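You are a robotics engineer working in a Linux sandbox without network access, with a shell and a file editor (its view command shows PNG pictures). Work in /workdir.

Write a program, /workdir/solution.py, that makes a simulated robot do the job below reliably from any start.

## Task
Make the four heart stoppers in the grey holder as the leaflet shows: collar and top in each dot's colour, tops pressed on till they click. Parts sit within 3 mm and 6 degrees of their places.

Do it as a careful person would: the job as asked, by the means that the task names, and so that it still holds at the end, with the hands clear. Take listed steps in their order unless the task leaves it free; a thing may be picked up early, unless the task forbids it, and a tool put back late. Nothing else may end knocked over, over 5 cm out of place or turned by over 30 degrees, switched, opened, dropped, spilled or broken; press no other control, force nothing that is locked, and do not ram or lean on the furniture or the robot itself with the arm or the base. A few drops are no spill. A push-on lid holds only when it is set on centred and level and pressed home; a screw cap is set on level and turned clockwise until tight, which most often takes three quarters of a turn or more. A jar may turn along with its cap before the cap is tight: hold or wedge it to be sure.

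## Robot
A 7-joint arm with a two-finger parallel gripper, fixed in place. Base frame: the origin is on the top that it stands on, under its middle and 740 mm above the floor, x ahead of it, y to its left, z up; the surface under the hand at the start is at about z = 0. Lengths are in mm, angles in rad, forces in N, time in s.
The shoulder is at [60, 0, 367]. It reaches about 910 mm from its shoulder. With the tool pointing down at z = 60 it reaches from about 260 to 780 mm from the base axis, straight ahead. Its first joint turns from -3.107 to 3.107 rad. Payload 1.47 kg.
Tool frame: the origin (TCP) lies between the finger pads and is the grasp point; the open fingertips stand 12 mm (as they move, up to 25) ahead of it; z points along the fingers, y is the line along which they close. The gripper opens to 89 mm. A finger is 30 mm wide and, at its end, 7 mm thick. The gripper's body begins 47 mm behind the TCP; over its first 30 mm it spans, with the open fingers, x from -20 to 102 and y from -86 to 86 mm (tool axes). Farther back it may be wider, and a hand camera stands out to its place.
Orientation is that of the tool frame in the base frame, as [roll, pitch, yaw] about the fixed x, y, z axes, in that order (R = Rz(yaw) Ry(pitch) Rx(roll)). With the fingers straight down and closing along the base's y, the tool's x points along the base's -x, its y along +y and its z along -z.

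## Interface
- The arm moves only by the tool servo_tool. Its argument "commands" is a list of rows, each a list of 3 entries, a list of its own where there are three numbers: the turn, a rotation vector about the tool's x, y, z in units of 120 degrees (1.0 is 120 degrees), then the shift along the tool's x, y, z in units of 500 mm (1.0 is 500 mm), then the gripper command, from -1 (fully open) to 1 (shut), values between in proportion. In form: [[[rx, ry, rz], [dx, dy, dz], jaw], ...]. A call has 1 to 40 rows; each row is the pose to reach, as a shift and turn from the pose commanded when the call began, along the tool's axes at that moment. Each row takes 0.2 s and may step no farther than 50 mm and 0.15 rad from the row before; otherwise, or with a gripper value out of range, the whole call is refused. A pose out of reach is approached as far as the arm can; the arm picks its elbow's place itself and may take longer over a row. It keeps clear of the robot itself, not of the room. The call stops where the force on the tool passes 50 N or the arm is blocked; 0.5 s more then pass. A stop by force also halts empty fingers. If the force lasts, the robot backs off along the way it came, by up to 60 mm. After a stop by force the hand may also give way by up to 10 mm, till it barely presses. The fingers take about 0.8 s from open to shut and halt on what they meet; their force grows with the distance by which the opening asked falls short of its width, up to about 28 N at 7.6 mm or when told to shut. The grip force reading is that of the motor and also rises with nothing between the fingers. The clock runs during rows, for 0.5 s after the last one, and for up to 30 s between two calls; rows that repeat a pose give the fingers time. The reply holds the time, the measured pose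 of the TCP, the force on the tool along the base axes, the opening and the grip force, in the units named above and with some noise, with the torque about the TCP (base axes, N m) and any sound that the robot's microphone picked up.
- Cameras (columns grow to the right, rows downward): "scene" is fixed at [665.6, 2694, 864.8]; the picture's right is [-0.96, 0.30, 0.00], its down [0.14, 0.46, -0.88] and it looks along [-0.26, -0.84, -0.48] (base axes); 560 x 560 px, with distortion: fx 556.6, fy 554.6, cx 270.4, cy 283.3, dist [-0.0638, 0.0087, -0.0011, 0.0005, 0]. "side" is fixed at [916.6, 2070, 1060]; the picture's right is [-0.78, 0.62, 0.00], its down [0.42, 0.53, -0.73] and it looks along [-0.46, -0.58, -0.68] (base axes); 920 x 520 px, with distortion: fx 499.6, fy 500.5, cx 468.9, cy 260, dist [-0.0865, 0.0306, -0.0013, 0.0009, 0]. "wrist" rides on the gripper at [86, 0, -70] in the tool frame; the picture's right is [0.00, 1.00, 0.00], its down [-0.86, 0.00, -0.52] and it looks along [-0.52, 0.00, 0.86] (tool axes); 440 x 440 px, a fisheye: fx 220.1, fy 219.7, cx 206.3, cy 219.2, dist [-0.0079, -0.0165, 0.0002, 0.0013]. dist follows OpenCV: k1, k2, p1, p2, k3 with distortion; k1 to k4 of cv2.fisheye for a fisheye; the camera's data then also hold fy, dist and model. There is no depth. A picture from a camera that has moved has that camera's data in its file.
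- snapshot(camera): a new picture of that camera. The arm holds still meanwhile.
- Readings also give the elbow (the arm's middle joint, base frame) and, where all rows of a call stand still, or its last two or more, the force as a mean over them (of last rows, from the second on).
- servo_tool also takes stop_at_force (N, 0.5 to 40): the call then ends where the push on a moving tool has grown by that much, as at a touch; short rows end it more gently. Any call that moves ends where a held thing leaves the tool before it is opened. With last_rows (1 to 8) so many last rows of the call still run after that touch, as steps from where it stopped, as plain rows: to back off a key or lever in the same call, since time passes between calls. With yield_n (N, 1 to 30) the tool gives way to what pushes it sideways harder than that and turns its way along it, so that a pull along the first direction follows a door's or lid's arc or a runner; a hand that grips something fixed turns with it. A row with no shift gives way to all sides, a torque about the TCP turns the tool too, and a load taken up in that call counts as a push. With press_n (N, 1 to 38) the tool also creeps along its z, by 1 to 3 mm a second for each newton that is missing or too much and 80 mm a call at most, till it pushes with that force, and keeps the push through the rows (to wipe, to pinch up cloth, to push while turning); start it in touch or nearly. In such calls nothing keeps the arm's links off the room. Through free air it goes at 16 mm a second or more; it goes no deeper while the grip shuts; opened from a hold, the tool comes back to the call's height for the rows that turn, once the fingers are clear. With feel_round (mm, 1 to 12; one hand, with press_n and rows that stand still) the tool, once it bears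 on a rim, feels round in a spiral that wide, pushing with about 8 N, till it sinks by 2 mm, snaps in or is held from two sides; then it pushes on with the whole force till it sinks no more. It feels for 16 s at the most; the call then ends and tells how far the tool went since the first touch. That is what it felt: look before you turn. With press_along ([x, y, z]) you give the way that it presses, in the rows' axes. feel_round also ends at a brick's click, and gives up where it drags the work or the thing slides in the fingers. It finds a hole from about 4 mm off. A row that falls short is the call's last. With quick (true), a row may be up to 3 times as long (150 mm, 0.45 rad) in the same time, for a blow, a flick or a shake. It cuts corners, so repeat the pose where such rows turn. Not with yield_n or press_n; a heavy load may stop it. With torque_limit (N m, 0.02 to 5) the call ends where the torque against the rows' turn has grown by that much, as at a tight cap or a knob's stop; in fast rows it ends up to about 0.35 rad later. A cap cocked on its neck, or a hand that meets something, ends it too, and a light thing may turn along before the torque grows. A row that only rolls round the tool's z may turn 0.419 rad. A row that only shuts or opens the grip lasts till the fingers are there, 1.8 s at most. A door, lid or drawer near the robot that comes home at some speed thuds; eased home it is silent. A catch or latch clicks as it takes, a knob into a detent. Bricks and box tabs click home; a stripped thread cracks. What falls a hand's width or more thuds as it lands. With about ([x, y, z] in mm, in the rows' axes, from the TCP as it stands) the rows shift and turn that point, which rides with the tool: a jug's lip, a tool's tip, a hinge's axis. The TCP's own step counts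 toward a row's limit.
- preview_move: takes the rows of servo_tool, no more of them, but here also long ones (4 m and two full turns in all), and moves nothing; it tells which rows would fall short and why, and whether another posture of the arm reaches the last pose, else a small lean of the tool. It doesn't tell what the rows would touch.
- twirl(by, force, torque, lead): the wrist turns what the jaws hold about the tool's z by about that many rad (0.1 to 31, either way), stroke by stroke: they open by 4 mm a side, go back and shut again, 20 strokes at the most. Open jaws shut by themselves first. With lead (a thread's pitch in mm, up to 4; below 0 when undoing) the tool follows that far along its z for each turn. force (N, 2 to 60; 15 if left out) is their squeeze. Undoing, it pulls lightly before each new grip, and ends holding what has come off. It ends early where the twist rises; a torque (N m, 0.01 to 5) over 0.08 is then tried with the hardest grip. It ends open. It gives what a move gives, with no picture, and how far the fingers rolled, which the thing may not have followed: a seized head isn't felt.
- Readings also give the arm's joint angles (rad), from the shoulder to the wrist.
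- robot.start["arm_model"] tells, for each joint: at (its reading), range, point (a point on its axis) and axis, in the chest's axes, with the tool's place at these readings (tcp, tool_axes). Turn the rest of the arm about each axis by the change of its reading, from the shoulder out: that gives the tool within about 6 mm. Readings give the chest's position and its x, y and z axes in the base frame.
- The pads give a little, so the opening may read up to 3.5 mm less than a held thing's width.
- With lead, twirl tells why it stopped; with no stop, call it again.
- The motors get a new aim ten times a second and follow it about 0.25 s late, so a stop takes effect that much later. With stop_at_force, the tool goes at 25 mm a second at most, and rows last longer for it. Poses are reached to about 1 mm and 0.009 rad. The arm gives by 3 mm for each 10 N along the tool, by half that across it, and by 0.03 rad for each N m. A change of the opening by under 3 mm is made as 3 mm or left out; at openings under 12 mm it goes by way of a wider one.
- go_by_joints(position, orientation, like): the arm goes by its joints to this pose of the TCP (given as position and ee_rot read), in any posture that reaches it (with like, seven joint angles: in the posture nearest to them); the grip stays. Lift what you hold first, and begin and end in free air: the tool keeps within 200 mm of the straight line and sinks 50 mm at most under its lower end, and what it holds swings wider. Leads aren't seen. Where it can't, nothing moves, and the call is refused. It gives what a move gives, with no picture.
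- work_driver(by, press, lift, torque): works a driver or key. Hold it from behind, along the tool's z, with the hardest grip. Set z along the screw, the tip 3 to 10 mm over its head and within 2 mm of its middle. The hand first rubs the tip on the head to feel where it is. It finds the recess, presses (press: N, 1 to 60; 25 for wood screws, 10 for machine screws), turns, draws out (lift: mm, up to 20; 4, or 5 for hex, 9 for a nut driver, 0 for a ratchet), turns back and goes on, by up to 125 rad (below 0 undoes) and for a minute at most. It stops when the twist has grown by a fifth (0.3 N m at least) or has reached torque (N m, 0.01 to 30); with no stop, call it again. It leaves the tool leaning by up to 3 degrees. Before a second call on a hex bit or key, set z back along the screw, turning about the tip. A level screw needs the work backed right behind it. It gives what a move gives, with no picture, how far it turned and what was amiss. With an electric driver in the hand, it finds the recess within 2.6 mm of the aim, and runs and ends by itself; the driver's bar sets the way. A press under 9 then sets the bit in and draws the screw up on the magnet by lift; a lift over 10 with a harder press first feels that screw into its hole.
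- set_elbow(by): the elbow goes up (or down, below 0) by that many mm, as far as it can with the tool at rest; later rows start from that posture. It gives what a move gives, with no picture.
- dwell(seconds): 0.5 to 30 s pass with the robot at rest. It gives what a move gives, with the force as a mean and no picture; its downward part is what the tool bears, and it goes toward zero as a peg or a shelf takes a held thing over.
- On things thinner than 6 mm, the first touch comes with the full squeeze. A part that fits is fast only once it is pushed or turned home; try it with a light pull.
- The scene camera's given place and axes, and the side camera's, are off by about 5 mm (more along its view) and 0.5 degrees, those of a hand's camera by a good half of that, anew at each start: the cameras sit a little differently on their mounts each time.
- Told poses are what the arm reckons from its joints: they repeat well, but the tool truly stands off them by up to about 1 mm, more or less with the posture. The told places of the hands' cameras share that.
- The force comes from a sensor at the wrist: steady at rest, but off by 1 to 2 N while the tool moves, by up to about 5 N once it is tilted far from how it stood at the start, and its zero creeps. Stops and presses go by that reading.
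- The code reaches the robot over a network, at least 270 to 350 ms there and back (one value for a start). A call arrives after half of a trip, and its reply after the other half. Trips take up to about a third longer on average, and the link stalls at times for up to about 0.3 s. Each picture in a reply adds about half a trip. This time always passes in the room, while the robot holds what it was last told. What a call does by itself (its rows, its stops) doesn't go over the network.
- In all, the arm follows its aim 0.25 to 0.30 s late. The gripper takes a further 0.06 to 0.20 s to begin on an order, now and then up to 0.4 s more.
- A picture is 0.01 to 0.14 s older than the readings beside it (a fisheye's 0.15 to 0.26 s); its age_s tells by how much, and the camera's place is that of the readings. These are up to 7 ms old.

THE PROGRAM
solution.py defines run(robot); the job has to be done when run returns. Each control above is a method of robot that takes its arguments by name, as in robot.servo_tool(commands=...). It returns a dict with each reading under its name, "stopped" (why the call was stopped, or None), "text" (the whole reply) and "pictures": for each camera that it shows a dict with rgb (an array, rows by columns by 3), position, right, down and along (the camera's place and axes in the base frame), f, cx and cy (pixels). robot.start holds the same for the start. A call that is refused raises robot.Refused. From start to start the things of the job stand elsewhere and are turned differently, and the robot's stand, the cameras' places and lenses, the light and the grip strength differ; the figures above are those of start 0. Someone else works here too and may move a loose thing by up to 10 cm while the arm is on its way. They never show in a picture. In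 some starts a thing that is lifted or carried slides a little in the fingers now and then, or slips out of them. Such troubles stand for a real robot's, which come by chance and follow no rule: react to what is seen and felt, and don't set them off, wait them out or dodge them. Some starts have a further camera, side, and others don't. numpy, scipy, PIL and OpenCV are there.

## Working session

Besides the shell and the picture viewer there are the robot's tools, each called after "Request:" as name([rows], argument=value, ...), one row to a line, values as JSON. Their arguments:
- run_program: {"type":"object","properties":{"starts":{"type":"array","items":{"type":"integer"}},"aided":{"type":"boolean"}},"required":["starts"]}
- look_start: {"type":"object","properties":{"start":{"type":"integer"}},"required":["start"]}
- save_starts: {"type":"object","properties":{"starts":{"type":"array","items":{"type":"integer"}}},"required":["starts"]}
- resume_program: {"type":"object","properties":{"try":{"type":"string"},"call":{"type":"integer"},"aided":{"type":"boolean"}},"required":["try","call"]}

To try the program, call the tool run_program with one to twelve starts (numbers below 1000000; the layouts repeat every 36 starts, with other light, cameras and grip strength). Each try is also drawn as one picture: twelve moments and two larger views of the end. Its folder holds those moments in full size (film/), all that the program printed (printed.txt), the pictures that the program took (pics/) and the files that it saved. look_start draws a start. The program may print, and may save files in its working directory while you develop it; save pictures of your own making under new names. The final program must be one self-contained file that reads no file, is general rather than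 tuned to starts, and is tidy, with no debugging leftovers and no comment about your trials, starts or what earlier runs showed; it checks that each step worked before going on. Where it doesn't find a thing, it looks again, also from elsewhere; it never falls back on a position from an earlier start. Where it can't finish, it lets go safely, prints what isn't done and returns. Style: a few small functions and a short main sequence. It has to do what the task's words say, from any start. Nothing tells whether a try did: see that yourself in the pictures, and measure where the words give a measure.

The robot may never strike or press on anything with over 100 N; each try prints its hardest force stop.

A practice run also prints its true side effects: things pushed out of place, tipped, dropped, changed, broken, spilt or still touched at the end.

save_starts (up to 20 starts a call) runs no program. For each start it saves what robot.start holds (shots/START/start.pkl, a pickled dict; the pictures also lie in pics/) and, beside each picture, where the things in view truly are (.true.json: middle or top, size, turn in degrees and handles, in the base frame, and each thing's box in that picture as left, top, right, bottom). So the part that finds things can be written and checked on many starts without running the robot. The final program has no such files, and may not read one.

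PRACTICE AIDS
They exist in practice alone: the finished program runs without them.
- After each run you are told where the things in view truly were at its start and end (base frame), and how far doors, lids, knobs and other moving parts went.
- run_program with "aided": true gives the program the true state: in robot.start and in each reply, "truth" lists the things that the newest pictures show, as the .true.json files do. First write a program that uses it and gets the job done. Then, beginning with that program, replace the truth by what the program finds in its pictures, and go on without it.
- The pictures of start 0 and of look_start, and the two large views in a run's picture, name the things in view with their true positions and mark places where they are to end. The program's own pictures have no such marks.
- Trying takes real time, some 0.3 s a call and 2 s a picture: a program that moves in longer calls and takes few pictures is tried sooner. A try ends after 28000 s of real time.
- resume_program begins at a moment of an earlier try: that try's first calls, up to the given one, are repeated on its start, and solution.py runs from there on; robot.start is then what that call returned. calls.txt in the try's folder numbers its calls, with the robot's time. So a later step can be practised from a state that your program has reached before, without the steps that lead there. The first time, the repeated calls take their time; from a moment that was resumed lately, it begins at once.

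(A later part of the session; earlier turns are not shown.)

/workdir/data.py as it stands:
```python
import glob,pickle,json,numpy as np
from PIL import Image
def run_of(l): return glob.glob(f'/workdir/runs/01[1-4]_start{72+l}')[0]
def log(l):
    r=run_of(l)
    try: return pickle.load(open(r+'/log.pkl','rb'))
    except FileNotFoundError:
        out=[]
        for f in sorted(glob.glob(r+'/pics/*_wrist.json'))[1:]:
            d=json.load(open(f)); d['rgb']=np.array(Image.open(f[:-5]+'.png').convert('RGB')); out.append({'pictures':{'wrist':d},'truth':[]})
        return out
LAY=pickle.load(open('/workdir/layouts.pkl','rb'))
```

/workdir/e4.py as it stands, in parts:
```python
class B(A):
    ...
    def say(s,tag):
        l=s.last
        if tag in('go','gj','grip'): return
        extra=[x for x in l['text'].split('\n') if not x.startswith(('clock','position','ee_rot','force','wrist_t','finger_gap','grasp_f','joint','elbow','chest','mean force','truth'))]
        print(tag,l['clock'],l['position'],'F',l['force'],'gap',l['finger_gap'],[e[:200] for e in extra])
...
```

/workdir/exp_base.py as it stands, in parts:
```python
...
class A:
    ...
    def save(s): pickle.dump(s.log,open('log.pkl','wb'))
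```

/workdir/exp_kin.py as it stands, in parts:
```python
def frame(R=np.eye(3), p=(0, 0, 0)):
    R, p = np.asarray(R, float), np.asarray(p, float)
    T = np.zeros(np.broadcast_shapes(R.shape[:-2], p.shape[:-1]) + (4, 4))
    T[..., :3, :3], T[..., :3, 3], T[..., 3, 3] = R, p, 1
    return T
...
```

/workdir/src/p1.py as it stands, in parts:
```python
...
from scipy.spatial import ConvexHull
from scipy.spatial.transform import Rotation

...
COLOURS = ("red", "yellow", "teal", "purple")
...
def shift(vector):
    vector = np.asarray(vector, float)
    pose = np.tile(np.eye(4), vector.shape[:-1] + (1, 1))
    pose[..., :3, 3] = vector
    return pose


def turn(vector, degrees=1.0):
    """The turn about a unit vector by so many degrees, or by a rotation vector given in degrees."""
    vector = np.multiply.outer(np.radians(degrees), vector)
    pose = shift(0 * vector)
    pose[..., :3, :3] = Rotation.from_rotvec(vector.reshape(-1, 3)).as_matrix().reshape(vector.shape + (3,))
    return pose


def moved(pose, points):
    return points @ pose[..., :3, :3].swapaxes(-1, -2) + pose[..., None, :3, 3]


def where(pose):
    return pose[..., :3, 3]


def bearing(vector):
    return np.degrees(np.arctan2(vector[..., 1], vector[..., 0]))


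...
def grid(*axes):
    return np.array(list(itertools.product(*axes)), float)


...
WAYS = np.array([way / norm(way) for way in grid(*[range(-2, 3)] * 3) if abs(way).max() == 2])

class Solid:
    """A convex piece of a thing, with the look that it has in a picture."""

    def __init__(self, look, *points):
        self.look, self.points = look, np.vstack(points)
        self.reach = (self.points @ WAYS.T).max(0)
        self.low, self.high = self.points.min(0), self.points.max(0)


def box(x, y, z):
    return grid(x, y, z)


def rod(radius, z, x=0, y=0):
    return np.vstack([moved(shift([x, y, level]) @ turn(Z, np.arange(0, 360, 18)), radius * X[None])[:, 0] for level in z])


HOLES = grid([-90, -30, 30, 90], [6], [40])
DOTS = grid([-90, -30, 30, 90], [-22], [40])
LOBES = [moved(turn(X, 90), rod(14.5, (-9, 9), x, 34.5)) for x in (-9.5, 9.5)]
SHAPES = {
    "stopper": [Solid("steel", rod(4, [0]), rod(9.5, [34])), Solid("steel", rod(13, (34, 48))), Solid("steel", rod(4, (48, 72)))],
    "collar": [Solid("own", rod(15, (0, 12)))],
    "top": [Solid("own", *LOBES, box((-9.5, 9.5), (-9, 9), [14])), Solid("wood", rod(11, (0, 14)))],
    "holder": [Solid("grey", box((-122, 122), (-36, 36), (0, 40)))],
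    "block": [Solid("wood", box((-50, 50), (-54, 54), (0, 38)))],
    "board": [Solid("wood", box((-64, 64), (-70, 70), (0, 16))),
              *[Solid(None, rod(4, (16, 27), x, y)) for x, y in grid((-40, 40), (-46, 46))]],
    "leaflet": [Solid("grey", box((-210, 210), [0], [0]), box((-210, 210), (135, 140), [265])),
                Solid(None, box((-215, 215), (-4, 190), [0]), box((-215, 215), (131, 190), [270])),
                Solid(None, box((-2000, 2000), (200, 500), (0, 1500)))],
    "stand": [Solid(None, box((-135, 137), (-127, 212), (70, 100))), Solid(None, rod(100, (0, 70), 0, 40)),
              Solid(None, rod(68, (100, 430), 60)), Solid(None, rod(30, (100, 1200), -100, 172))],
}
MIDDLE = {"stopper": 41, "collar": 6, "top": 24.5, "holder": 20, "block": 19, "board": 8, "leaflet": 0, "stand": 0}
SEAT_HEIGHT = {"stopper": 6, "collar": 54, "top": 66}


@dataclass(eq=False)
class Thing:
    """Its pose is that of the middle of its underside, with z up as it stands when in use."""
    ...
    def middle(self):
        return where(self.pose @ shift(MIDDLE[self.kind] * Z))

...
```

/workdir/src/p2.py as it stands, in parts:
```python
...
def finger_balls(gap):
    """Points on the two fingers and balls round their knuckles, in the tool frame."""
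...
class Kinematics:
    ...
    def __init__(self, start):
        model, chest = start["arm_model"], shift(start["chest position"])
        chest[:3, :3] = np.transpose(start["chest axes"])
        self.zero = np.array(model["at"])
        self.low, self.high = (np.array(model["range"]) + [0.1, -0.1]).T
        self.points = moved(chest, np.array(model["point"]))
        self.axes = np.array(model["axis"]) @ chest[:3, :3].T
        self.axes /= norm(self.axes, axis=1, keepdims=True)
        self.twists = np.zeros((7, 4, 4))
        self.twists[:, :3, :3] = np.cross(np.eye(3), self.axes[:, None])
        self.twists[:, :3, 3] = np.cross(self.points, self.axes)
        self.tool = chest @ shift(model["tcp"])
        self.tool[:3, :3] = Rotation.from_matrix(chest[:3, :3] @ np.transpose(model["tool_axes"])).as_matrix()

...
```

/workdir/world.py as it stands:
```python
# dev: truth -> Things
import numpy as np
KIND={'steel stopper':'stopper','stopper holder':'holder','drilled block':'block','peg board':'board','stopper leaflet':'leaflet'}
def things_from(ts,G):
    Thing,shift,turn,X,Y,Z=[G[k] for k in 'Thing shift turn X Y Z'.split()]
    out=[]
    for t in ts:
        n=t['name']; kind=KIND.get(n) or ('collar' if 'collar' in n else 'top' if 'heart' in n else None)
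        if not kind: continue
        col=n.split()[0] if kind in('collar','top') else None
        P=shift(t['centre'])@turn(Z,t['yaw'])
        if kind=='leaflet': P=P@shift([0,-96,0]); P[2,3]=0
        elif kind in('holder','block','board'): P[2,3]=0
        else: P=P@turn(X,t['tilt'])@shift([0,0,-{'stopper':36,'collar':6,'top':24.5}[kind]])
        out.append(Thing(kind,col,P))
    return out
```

View /workdir/v/m.png

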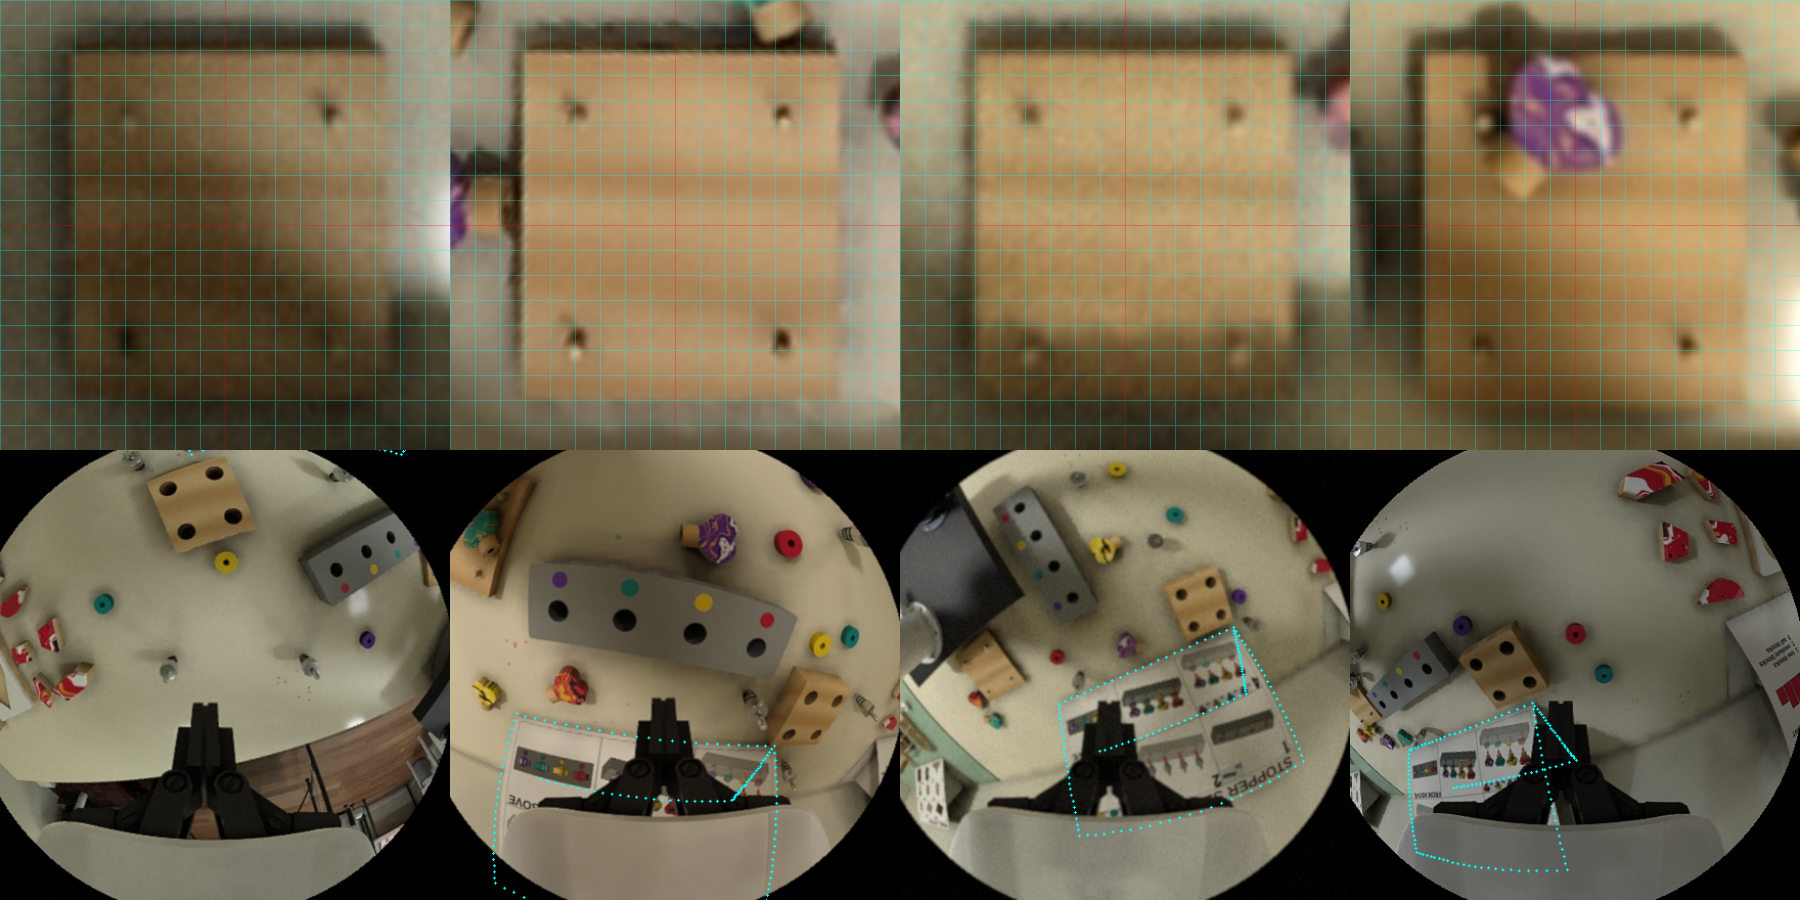

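```bash
cd /workdir/src && python3 - <<'EOF'
s=open('p1.py').read()
a=s.index("class Solid:"); b=s.index("def box(")
s=s[:a]+'''class Solid:
    """A convex piece of a thing, with the look that it has in a picture and its edges cut into short strokes."""

    def __init__(self, look, *points):
        self.look, self.points = look, np.vstack(points)
        self.reach = (self.points @ WAYS.T).max(0)
        self.low, self.high = self.points.min(0), self.points.max(0)
        hull, strokes, sides = ConvexHull(self.points), [], []
        self.planes, length = hull.equations, max(6, norm(self.high - self.low) / 25)
        for face, corner in itertools.product(range(len(self.planes)), range(3)):
            planes = self.planes[[face, hull.neighbors[face, corner]]]
            start, end = self.points[np.delete(hull.simplices[face], corner)]
            if np.cross(planes[0, :3], planes[1, :3]) @ (end - start) > 1e-6 and face < hull.neighbors[face, corner]:
                pass
            elif np.cross(planes[0, :3], planes[1, :3]) @ (end - start) < -1e-6 and face < hull.neighbors[face, corner]:
                start, end = end, start
            else:
                continue
            cuts = np.linspace(start, end, int(norm(end - start) / length) + 2)
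            strokes += zip(cuts, cuts[1:])
            sides += [planes] * (len(cuts) - 1)
        self.strokes, self.sides = np.array(strokes), np.array(sides)
        self.sharp = (self.sides[:, 0, :3] * self.sides[:, 1, :3]).sum(1) < 0.5


'''+s[b:]
s=s.replace("grid((-40, 40), (-46, 46))","grid((-41, 41), (-46, 46))").replace("rod(4, (16, 27), x, y)","rod(3.5, (16, 27), x, y)")
s=s.replace('''"holder": [Solid("grey", box((-122, 122), (-36, 36), (0, 40)))],''','''"holder": [Solid("grey", box((-122, 122), (-36, 36), (0, 40))),
               *[Solid("dark", rod(10, (39.9, 40), x, y)) for x, y, _ in HOLES],
               *[Solid("any", rod(7.3, (39.9, 40), x, y)) for x, y, _ in DOTS]],''')
open('p1.py','w').write(s)
EOF
cat > p4.py <<'EOF'


# ---------------------------------------------------------------- pictures

def ramp(value, low, high):
    return np.clip((value - low) / (high - low), 0, 1).astype(np.float32)


def blur(picture, sigma):
    return cv2.GaussianBlur(picture, (0, 0), sigma)


def slopes(picture):
    return [cv2.Sobel(picture, cv2.CV_32F, *order, scale=1 / 8) for order in ((1, 0), (0, 1))]


def sample(picture, pixels):
    """A picture's values at any number of pixels, 0 outside it."""
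    padded = np.resize(pixels.astype(np.float32), (len(pixels) // 1000 + 1, 1000, 2))
    return cv2.remap(picture, padded, None, cv2.INTER_LINEAR).reshape((-1,) + picture.shape[2:])[:len(pixels)]


def looks(logs):
    """How much each pixel has each look, 0 to 1, by its colour against that of the table."""
    red, green, blue = blur(logs, 0.6).transpose(2, 0, 1)
    u, v, light = red - green, green - blue, logs.mean(2)
    plain = (abs(u - 0.07) < 0.13) & (abs(v - 0.2) < 0.2) & (light > 3.8)
    u, v, light = u - np.median(u[plain]), v - np.median(v[plain]), light - np.median(light[plain])

    def wedge(first, last):
        first, last = np.radians([first, last])
        return np.minimum(v * np.cos(first) - u * np.sin(first), u * np.sin(last) - v * np.cos(last))

    maps = {"red": ramp(wedge(-42, 55), 0.06, 0.25), "yellow": ramp(wedge(66, 150), 0.05, 0.2),
            "teal": ramp(wedge(130, 230), 0.1, 0.4), "purple": ramp(wedge(-98, -32), 0.04, 0.22),
            "wood": ramp(wedge(35, 74), 0.02, 0.06) * ramp(u, 0.5, 0.35), "grey": ramp(v + 0.3 * u, 0.15, -0.15),
            "dark": ramp(light, -0.6, -1.6) * ramp(np.hypot(u, v), 0.6, 0.3)}
    maps["any"] = np.maximum.reduce([maps[colour] for colour in COLOURS])
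    maps["table"] = ramp(abs(u - 0.3 * v), 0.07, 0.04) * ramp(light, -1.2, -0.9)
    return maps


def edges(logs):
    """The strength of the edge at each pixel, as a vector at twice its angle so that both of its senses agree."""
    across, down = slopes(blur(logs, 0.6))
    double = np.stack([(across ** 2 - down ** 2).mean(2), (2 * across * down).mean(2)], 2)
    strength = norm(double, axis=2, keepdims=True) ** 0.5 + 1e-6
    return double / strength / (strength + 0.05)


class View:
    """A picture of the hand camera, where it was taken from, and which of its pixels show the room."""

    def __init__(self, picture, tool, gap, mount):
        self.told, self.tool, self.gap, self.mount = shift(picture["position"]), tool, gap, mount
        self.told[:3, :3] = Rotation.from_matrix(np.transpose([picture[k] for k in ("right", "down", "along")])).as_matrix()
        self.focal, self.centre = np.array([picture["f"], picture["fy"]]), np.array([picture["cx"], picture["cy"]])
        self.warp = np.poly1d([*picture["dist"][::-1], 1])
        logs = np.log(picture["rgb"].astype(np.float32) + 6)
        self.maps, self.edges = looks(logs), edges(logs)
        self.maps["busy"] = norm(self.edges, axis=2)
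        self.open = self.beside_hand(logs.shape[:2])

    @property
    def pose(self):
        return self.told @ self.mount

    def project(self, points):
        """Pixels of points that are given in the camera's frame."""
        off = np.hypot(points[..., 0], points[..., 1]) + 1e-6
        angle = np.arctan2(off, points[..., 2])
        return points[..., :2] * (angle * self.warp(angle ** 2) / off)[..., None] * self.focal + self.centre

    def pixels(self, points):
        return self.project(moved(inv(self.pose), points))

    def beside_hand(self, size):
        mask = cv2.circle(np.zeros(size, np.uint8), self.centre.astype(int), int(0.985 * self.focal[0]), 1, -1)
        mask[int(self.pixels(where(self.tool @ shift(-32 * Z))[None])[0, 1]):] = 0
        for finger in np.split(finger_balls(self.gap), 2):
            pixels = self.pixels(moved(self.tool, finger[:, :3])).astype(np.int32)
            cv2.fillConvexPoly(mask, cv2.convexHull(pixels[finger[:, 3] == 0]), 0)
            for pixel in pixels[finger[:, 3] > 0]:
                cv2.circle(mask, pixel, int(self.focal[0] / 6), 0, -1)
        return cv2.erode(mask, np.ones((7, 7), np.uint8))

    def outline(self, solid, poses, creases=False):
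        """The strokes of a solid that show at poses in the camera's frame: pose and stroke numbers, ends, senses."""
        eyes = inv(poses)[:, :, 3]
        first, second = eyes @ solid.sides[:, 0].T > 0, eyes @ solid.sides[:, 1].T > 0
        which, stroke = np.nonzero((first != second) | (first & solid.sharp & creases))
        ends = moved(poses, solid.strokes.reshape(-1, 3)).reshape(len(poses), -1, 2, 3)[which, stroke]
        return which, stroke, self.project(ends), first[which, stroke] * 1.0 - second[which, stroke]

    def unhidden(self, things, target=None):
        """The pixels that are free of the hand and of the things, or of those that may stand before a target point."""
        mask = np.ones_like(self.open)
        for thing in things:
            local = inv(self.pose) @ thing.pose
            for solid in SHAPES[thing.kind]:
                if solid.look is None and thing.kind != "stand":
                    continue
                if target is not None:
                    spot, eye = moved(inv(thing.pose), np.array([target, where(self.pose)])) @ WAYS.T - solid.reach
                    if ((spot > 0) & (eye > 0)).any():
                        continue
                ends = self.outline(solid, local[None])[2]
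                hub = self.project(moved(local, solid.points).mean(0))
                for stroke in ends[norm(ends - self.centre, axis=2).max(1) < 3 * self.focal[0]]:
                    cv2.fillConvexPoly(mask, np.vstack([stroke, hub]).round().astype(np.int32), 0)
        return (cv2.erode(mask, np.ones((3, 3), np.uint8)) * self.open).astype(np.float32)


# ---------------------------------------------------------------- fitting shapes to pictures

def exposed(solid, others, eye):
    """Which strokes of a solid the other solids of the same thing leave in sight of an eye."""
    middles = solid.strokes.mean(1)
    rays = (eye - middles) / norm(eye - middles, axis=1, keepdims=True)
    free = np.ones(len(middles), bool)
    for other in others:
        height, rate = middles @ other.planes[:, :3].T + other.planes[:, 3], rays @ other.planes[:, :3].T + 1e-9
        enter, leave = np.where(rate < 0, -height / rate, -1).max(1), np.where(rate > 0, -height / rate, 1e9).min(1)
        free &= leave - np.maximum(enter, 0) < 1.5
    return free


class Witness:
    """What one view says of poses of a thing: the pixels of its outline that the picture bears out, and those in sight."""

    def __init__(self, view, thing, things, slack, settled):
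        self.view, self.solids = view, [solid for solid in SHAPES[thing.kind] if solid.look]
        sigma = max(0.6, slack * view.focal[0] / norm(thing.middle - where(view.pose)))
        self.mask = view.unhidden([other for other in things if other is not thing], thing.middle)
        lines = blur(view.edges * self.mask[..., None], sigma) * max(1, sigma) ** 0.5
        self.fields = {}
        for look in {solid.look for solid in self.solids}:
            shade = view.maps.get(thing.colour if look == "own" else look, 0 * self.mask)
            steps = blur(np.dstack(slopes(shade)) * self.mask[..., None], sigma) * 2.5 * np.hypot(sigma, 1)
            self.fields[look] = np.dstack([steps, lines * (2 if look == "steel" else EDGE)])
        eye = where(inv(thing.pose) @ view.pose)
        self.free = [exposed(solid, [other for other in self.solids if settled and other is not solid], eye) for solid in self.solids]

    def __call__(self, poses):
        borne, seen = np.zeros((2, len(poses)))
        for solid, free in zip(self.solids, self.free):
            which, stroke, ends, sense = self.view.outline(solid, poses, solid.look == "steel")
            middles, (x, y) = ends.mean(1), (ends[:, 1] - ends[:, 0]).T * free[stroke]
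            length, field = np.hypot(x, y) + 1e-6, sample(self.fields[solid.look], middles).T
            gain = sense * (y * field[0] - x * field[1]) + ((y * y - x * x) * field[2] - 2 * x * y * field[3]) / length
            borne += np.bincount(which, gain, len(poses))
            seen += np.bincount(which, length * sample(self.mask, middles), len(poses))
        return np.array([borne, seen])


EDGE = 0.4
DICE = np.random.default_rng(0)


def evolve(merit, crowd, spread, rounds, size=120, kept=16):
    """Breeds a crowd of parameter vectors toward high merit; gives the best few, the very best first."""
    for step in range(rounds):
        best = crowd[np.argsort(-merit(crowd))[:kept]]
        a, b, c = best[DICE.integers(len(best), size=(3, size))]
        crowd = np.vstack([best, a + (b - c) * DICE.choice([0, 0.6], (size, 1)) + DICE.normal(size=a.shape) * spread * 0.7 ** step])
    return best


def varied(thing, changes):
    """The thing's pose changed about its middle by shifts x, y, z, leans about x and y, and a turn about z."""
    rotation = turn(Z, changes[:, 5]) @ turn(changes[:, 3:] * [1, 1, 0])
    return shift(thing.middle + changes[:, :3]) @ rotation @ shift(-thing.middle) @ thing.pose


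def telling(views, thing, count):
    """The views that show the place of a thing best."""
    def worth(view):
        near = moved(shift(thing.middle), grid(*[(-1, 0, 1)] * 3) * (SHAPES[thing.kind][0].high[0] + 5))
        return sample(view.open, view.pixels(near)).mean() / norm(thing.middle - where(view.pose))
    return [view for view in sorted(views, key=worth, reverse=True)[:count] if worth(view) > 0]


def fit(thing, views, things, span, tries=200):
    """Moves a thing to where the views bear it out best, within about a span of changes; gives (borne, seen) pixels."""
    span = np.array(span, float)
    size = norm(SHAPES[thing.kind][0].high - SHAPES[thing.kind][0].low)
    crowd = np.vstack([np.zeros(6), DICE.uniform(-span, span, (tries, 6))])
    start, slack = Thing(thing.kind, thing.colour, thing.pose), min(span[:3].max() / 3, size / 12)
    spread = np.minimum(span / 2, np.repeat([slack, np.degrees(4 * slack / size)], 3))
    for stage, scale in enumerate((1, 0.4, 0.12)):
        witnesses = [Witness(view, thing, things, slack * scale, stage > 0 or span[3:].max() < 30) for view in views]

        def support(changes):
            poses = varied(start, changes)
            return sum((witness(inv(witness.view.pose) @ poses) for witness in witnesses), np.zeros((2, len(poses))))

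        crowd = evolve(lambda changes: support(changes)[0], crowd, spread * scale, 3 + np.count_nonzero(span))
        thing.pose = varied(start, crowd[:1])[0]
    return support(crowd[:1])[:, 0]


TABLE = grid(range(-300, 1000, 4), range(-800, 900, 4), [0]).reshape(325, 425, 3)


def overhead(views, things, look, height):
    """A map of the table with the mean of a look over the views, for points at a height that no known thing hides."""
    total, points = np.zeros((TABLE[..., 0].size, 2)), TABLE.reshape(-1, 3) + height * Z
    for view in views:
        mask, far = view.unhidden(things), norm(points - where(view.pose), axis=1)
        near = far < 800
        total[near] += sample(np.dstack([view.maps[look] * mask, mask]), view.pixels(points[near])) * (400 / far[near, None]) ** 2
    return (total[:, 0] / (total[:, 1] + 0.15)).reshape(TABLE.shape[:2]).astype(np.float32)


def blobs(picture, radius, allowed, count):
    """The places of the strongest blobs of about a radius in a map of the table."""
    strength = blur(picture, radius / 6) - blur(picture, radius / 2.5)
    peaks = (strength == ndimage.maximum_filter(strength, int(radius / 2) + 1)) & (strength > 0.01) & allowed
    return TABLE[peaks][np.argsort(-strength[peaks])[:count]]
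EOF
cd /workdir && cat > vis.py <<'EOF'
import pickle,sys,time,numpy as np,cv2
from PIL import Image
from data import *
from world import things_from
G={}
def load(*n):
    exec(compile(''.join(open(f'/workdir/src/p{i}.py').read() for i in n),'prog','exec'),G); return {k:v for k,v in G.items() if not k.startswith('__')}
np.set_printoptions(precision=2,suppress=True,linewidth=200)
def mkview(e,mount):
    p=e['pictures']['wrist']; st=e.get('state')
    if st:
        T=G['shift'](st['position']); T[:3,:3]=G['Rotation'].from_euler('xyz',st['ee_rot']).as_matrix(); gap=st['finger_gap']
    else:
        C=G['shift'](p['position']); C[:3,:3]=np.transpose([p[k] for k in('right','down','along')])
        M=G['shift']([86,0,-70]); M[:3,:3]=np.transpose([[0,1,0],[-.856,0,-.517],[-.517,0,.856]]); T=C@np.linalg.inv(M); gap=0
    v=G['View'](p,T,gap,mount); v.rgb=p['rgb']; return v
def overlay(v,things,sc=1,col=(0,255,255),im=None):
    im=cv2.resize(v.rgb,None,fx=sc,fy=sc,interpolation=cv2.INTER_CUBIC) if im is None else im
    for t in things:
        for s in G['SHAPES'][t.kind]:
            if not s.look: continue
            for e in v.outline(s,(np.linalg.inv(v.pose)@t.pose)[None])[2]:
                a,b=(((e+.5)*sc-.5)*16).clip(-1e6,1e6).astype(int); cv2.line(im,tuple(a),tuple(b),col,1,cv2.LINE_AA,4)
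    return im
def crop(v,t,things=None,size=110,out=220):
    c=v.pixels(t.middle[None])[0]; w=size*v.focal[0]/np.linalg.norm(t.middle-v.pose[:3,3]); sc=max(1,int(round(out/w)))
    im=overlay(v,[t] if things is None else things,sc); return cv2.resize(cv2.getRectSubPix(im,(int(w*sc),int(w*sc)),tuple(map(float,(c+.5)*sc))),(out,out))
def tile(ims,cols,path='/workdir/v/m.png'):
    ims=[np.dstack([(np.clip(i,0,1)*255).astype(np.uint8)]*3) if i.ndim==2 else i for i in ims]
    while len(ims)%cols: ims.append(ims[0]*0)
    Image.fromarray(np.vstack([np.hstack(ims[i:i+cols]) for i in range(0,len(ims),cols)])).save(path)
def label(im,s): im=np.ascontiguousarray(im); cv2.putText(im,s,(2,12),0,.4,(255,255,255),1,cv2.LINE_AA); return im
EOF
cat > t1.py <<'EOF'
from vis import *
globals().update(load(1,2,3,4))
ims=[]
for l,i in [(4,2),(20,11),(33,3)]:
    t=time.time(); v=mkview(log(l)[i],np.eye(4)); print(time.time()-t); th=things_from(LAY[l],G)+[Thing('stand',None,np.eye(4))]
    m=v.unhidden(th); M=v.maps
    ims+=[(v.rgb*(.5+.5*m[...,None])).astype(np.uint8),(np.dstack([M['red']+M['yellow']+.6*M['purple'],M['yellow']+M['teal'],M['purple']+M['teal']]).clip(0,1)*255).astype(np.uint8),(np.dstack([M['wood'],M['table']*.5,M['dark']])*255).astype(np.uint8),M['grey']]
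tile(ims,4)
EOF
python3 t1.py
```

```text
0.05406975746154785
0.05073094367980957
0.038100481033325195
```

View /workdir/v/m.png

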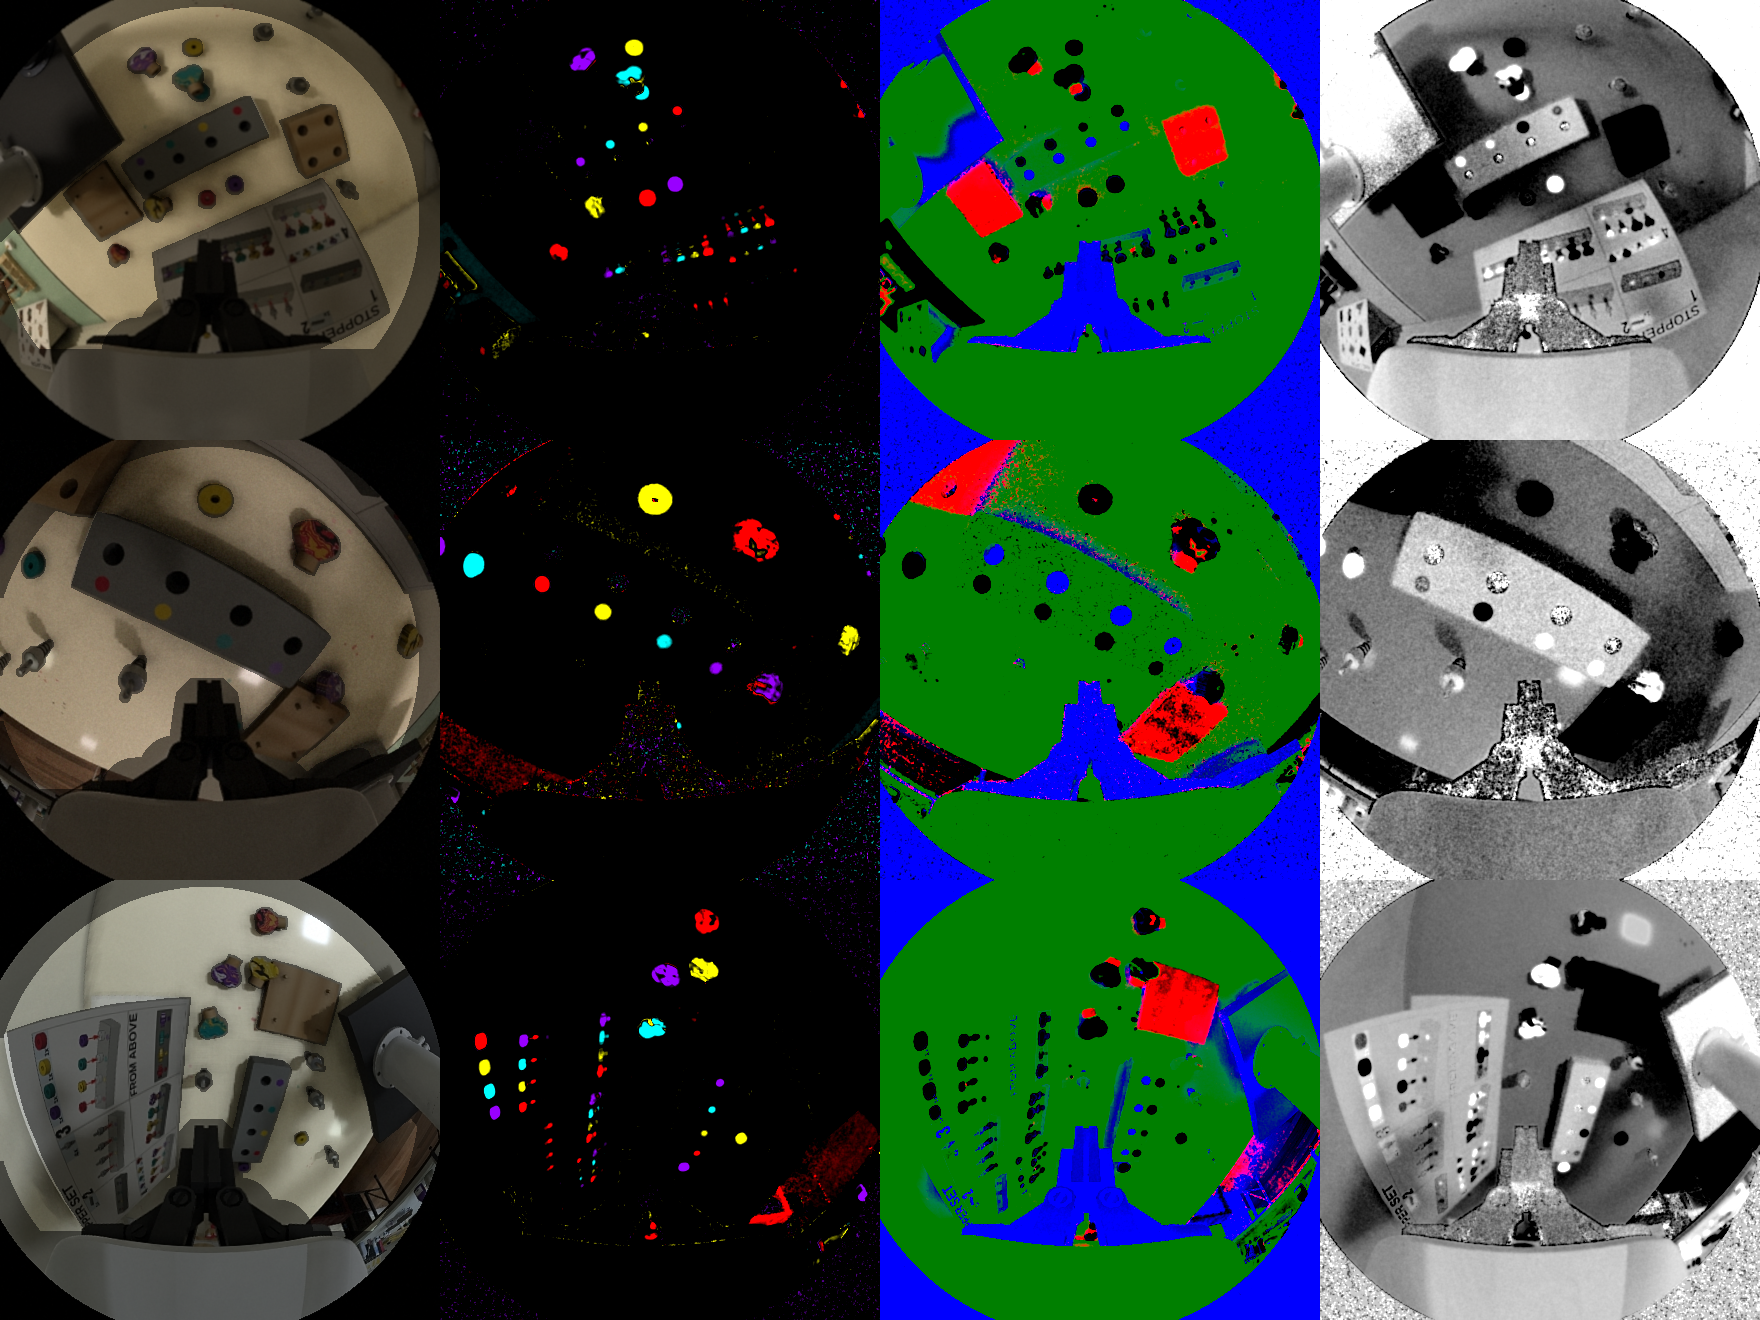

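```bash
cd /workdir/src && python3 - <<'EOF'
s=open('p1.py').read()
a=s.index("            start, end = self.points[np.delete"); b=s.index("        self.strokes, self.sides =")
s=s[:a]+'''            start, end = self.points[np.sort(np.delete(hull.simplices[face], corner))]
            if np.cross(planes[0, :3], planes[1, :3]) @ (end - start) > 1e-6:
                cuts = np.linspace(start, end, int(norm(end - start) / length) + 2)
                strokes += zip(cuts, cuts[1:])
                sides += [planes] * (len(cuts) - 1)
'''+s[b:]
a=s.index("SHAPES = {"); b=s.index("MIDDLE =")
s=s[:a]+'''SHAPES = {
    "stopper": [Solid("steel", rod(13, (34, 48))), Solid("steel", rod(4, [0]), rod(9.5, [34])), Solid("steel", rod(4, (48, 72)))],
    "collar": [Solid("own", rod(15, (0, 12)))],
    "top": [Solid("own", *LOBES, box((-9.5, 9.5), (-9, 9), [14])), Solid("wood", rod(11, (0, 14)))],
    "holder": [Solid("plain", box((-122, 122), (-36, 36), (0, 40))), Solid("grey", box((-122, 122), (-36, 36), (39.9, 40))),
               *[Solid("dark", rod(10, (39.9, 40), x, y)) for x, y, _ in HOLES],
               *[Solid("any", rod(7.3, (39.9, 40), x, y)) for x, y, _ in DOTS]],
    "block": [Solid("wood", box((-50, 50), (-54, 54), (0, 38)))],
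    "board": [Solid("wood", box((-63, 63), (-69.5, 69.5), (0, 16))),
              *[Solid(None, rod(3.5, (16, 27), x, y)) for x, y in grid((-41, 41), (-46, 46))]],
    "leaflet": [Solid("grey", box((-210, 210), (0, 1), [0]), box((-210, 210), (135, 136), [265])),
                Solid(None, box((-213, 213), (-3, 190), [0]), box((-213, 213), (132, 190), [270])),
                *[Solid(None, box(x, (0, 190), [0]), box(x, (130, 190), [270])) for x in ((-2000, -520), (520, 2000))],
                Solid(None, box((-2000, 2000), (195, 500), (0, 1500)))],
    "stand": [Solid("plain", box((-135, 137), (-127, 212), (70, 100))), Solid("plain", rod(100, (0, 70), 0, 40)),
              Solid("plain", rod(68, (100, 430), 60)), Solid(None, rod(30, (100, 1200), -100, 172))],
}
'''+s[b:]
open('p1.py','w').write(s)
s=open('p4.py').read()
s=s.replace('''if solid.look is None and thing.kind != "stand":''','if solid.look is None:').replace("0.985 * self.focal[0]","1.08 * self.focal[0]")
s=s.replace("best = crowd[np.argsort(-merit(crowd))[:kept]]","merits = np.hstack([merit(some) for some in np.array_split(crowd, len(crowd) // 500 + 1)])\n        best = crowd[np.argsort(-merits)[:kept]]")
open('p4.py','w').write(s)
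EOF
cat > p5.py <<'EOF'


# ---------------------------------------------------------------- finding things

def find_holder(views, things):
    """The holder, by the row of dark holes with a coloured dot beside each."""
    marks = []
    for look, places in (("dark", HOLES), ("any", DOTS)):
        picture = overhead(views, things, look, 40)
        marks += [(np.clip(blur(picture, 1) - blur(picture, 4), 0, 0.3), place) for place in places]
    turns = turn(Z, np.arange(0, 360, 3))
    votes = [sum(np.roll(picture, -(pose[:2, :3] @ place / 4).round().astype(int), (0, 1)) for picture, place in marks) for pose in turns]
    best, *cell = np.unravel_index(np.argmax(votes), np.shape(votes))
    holder = Thing("holder", None, shift(TABLE[tuple(cell)]) @ turns[best])
    return holder, fit(holder, telling(views, holder, 3), things, (6, 6, 0, 0, 0, 3))


def find_leaflet(views, things, near):
    leaflet = Thing("leaflet", None, shift(near * [1, 1, 0]))
    fit(leaflet, views, things, (400, 400, 0, 0, 0, 180), tries=12000)
    return leaflet, fit(leaflet, views, things, (15, 15, 0, 0, 0, 4))


def calibrate(views, holder):
    """Corrects the camera's mount, and the holder's pose with it, from views of the holes and dots from all sides."""
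    def mounts(changes):
        return shift(changes[..., :3]) @ turn(changes[..., 3:6])

    def poses(changes):
        return holder.pose @ shift(changes[..., 6:] * [1, 1, 0]) @ turn(Z, changes[..., 8])

    def centroid(view, look, place, radius):
        for _ in range(3):
            around = grid(*[np.arange(-radius, radius + 0.1, 0.5)] * 2, [0])
            around = place + around[norm(around, axis=1) < radius]
            pixels = view.pixels(moved(holder.pose, around))
            weights = sample(view.maps[look], pixels) + 1e-6
            place = weights @ around / weights.sum()
        whole = sample(view.open, pixels).min() > 0 and weights.mean() > 0.15
        return view.pixels(moved(holder.pose, place[None]))[0] if whole else np.full(2, np.nan)

    seen = np.array([[centroid(view, "dark", hole, 15) for hole in HOLES] + [centroid(view, "any", dot, 12) for dot in DOTS] for view in views])

    def misses(changes):
        shown = [view.project(moved(inv(view.pose @ mounts(changes)) @ poses(changes), np.vstack([HOLES, DOTS]))) for view in views]
        return np.hstack([np.nan_to_num(shown - seen).ravel(), changes[:6] * np.repeat([0.05, 0.5], 3)])

    result = least_squares(misses, np.zeros(9), loss="soft_l1", f_scale=0.4)
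    views[0].mount[:], holder.pose = views[0].mount @ mounts(result.x), poses(result.x)
    return result, seen
EOF
cd /workdir && cat > t2.py <<'EOF'
from vis import *
globals().update(load(1,2,3,4,5))
def err(t,th):
    c=[o for o in th if o.kind==t.kind and o.colour==t.colour]
    if not c: return f'no truth {where(t.pose).round()} {bearing(t.pose[:3,0]):.0f}'
    o=min(c,key=lambda o:norm(o.middle-t.middle)); return f'{(t.middle-o.middle).round(1)} {(bearing(t.pose[:3,0])-bearing(o.pose[:3,0])+180)%360-180:.1f}'
out={}
for l in map(int,sys.argv[1:]):
    t0=time.time(); mount=np.eye(4); V=[mkview(e,mount) for e in log(l)]; th=things_from(LAY[l],G); things=[Thing('stand',None,np.eye(4))]
    H,q=find_holder(V[:10],things); things.append(H); s=f'{l} f{V[0].focal[0]:.0f} holder {err(H,th)} {q[0]/q[1]:.2f} t{time.time()-t0:.0f}'
    if len(V)>13:
        r,seen=calibrate(V[10:14],H); s+=f' | cal {r.x[:6].round(2)} n{np.isfinite(seen[...,0]).sum()} rms {np.sqrt((r.fun[:-6]**2).mean()):.2f} {err(H,th)}'
    Lf,q=find_leaflet(V[:10],things,H.middle); s+=f' | leaf {err(Lf,th)} {q[0]/q[1]:.2f} t{time.time()-t0:.0f}'
    print(s,flush=True); pickle.dump((mount,H.pose,Lf.pose),open(f'v/cal{l}.pkl','wb'))
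EOF
export OMP_NUM_THREADS=1 OPENBLAS_NUM_THREADS=1; python3 t2.py 0 4 8 12
```

```text
0 f220 holder [-0.5 -6.   0. ] -0.8 0.53 t2 | leaf no truth [72. 56.  0.] 118 0.08 t6
4 f220 holder [-0.7  2.3  0. ] -0.2 0.40 t2 | cal [-1.14  0.64  1.71 -0.16 -0.04 -0.06] n29 rms 0.27 [-0.7 -0.2  0. ] -0.1 | leaf [-238.5 -184.8    0. ] 163.5 0.09 t6
8 f220 holder [4.4 2.7 0. ] -0.0 0.41 t2 | leaf no truth [ 226. -104.    0.] 0 0.14 t6
12 f220 holder [-4.1  2.5  0. ] -0.4 0.47 t2 | cal [ 0.83  0.91  6.94 -0.11  0.24  0.13] n29 rms 0.39 [-0.5 -0.5  0. ] -0.3 | leaf [-414.7   96.4    0. ] -134.0 0.07 t6
```

```bash
cd /workdir && cat > t3.py <<'EOF'
from vis import *
globals().update(load(1,2,3,4,5))
ims=[]
for l in (0,8,31,12,33):
    V=[mkview(e,np.eye(4)) for e in log(l)[:10]]; things=[Thing('stand',None,np.eye(4))]+[t for t in things_from(LAY[l],G) if t.kind=='holder']
    ims+=[overhead(V,things,'grey',0),overhead(V,things,'busy',100)*3,overhead(V,things,'any',100)*2,overhead(V,things,'table',0)]
tile([cv2.resize(i,None,fx=1,fy=.85) for i in ims],4)
EOF
python3 t3.py
```

```text
(no output)
```

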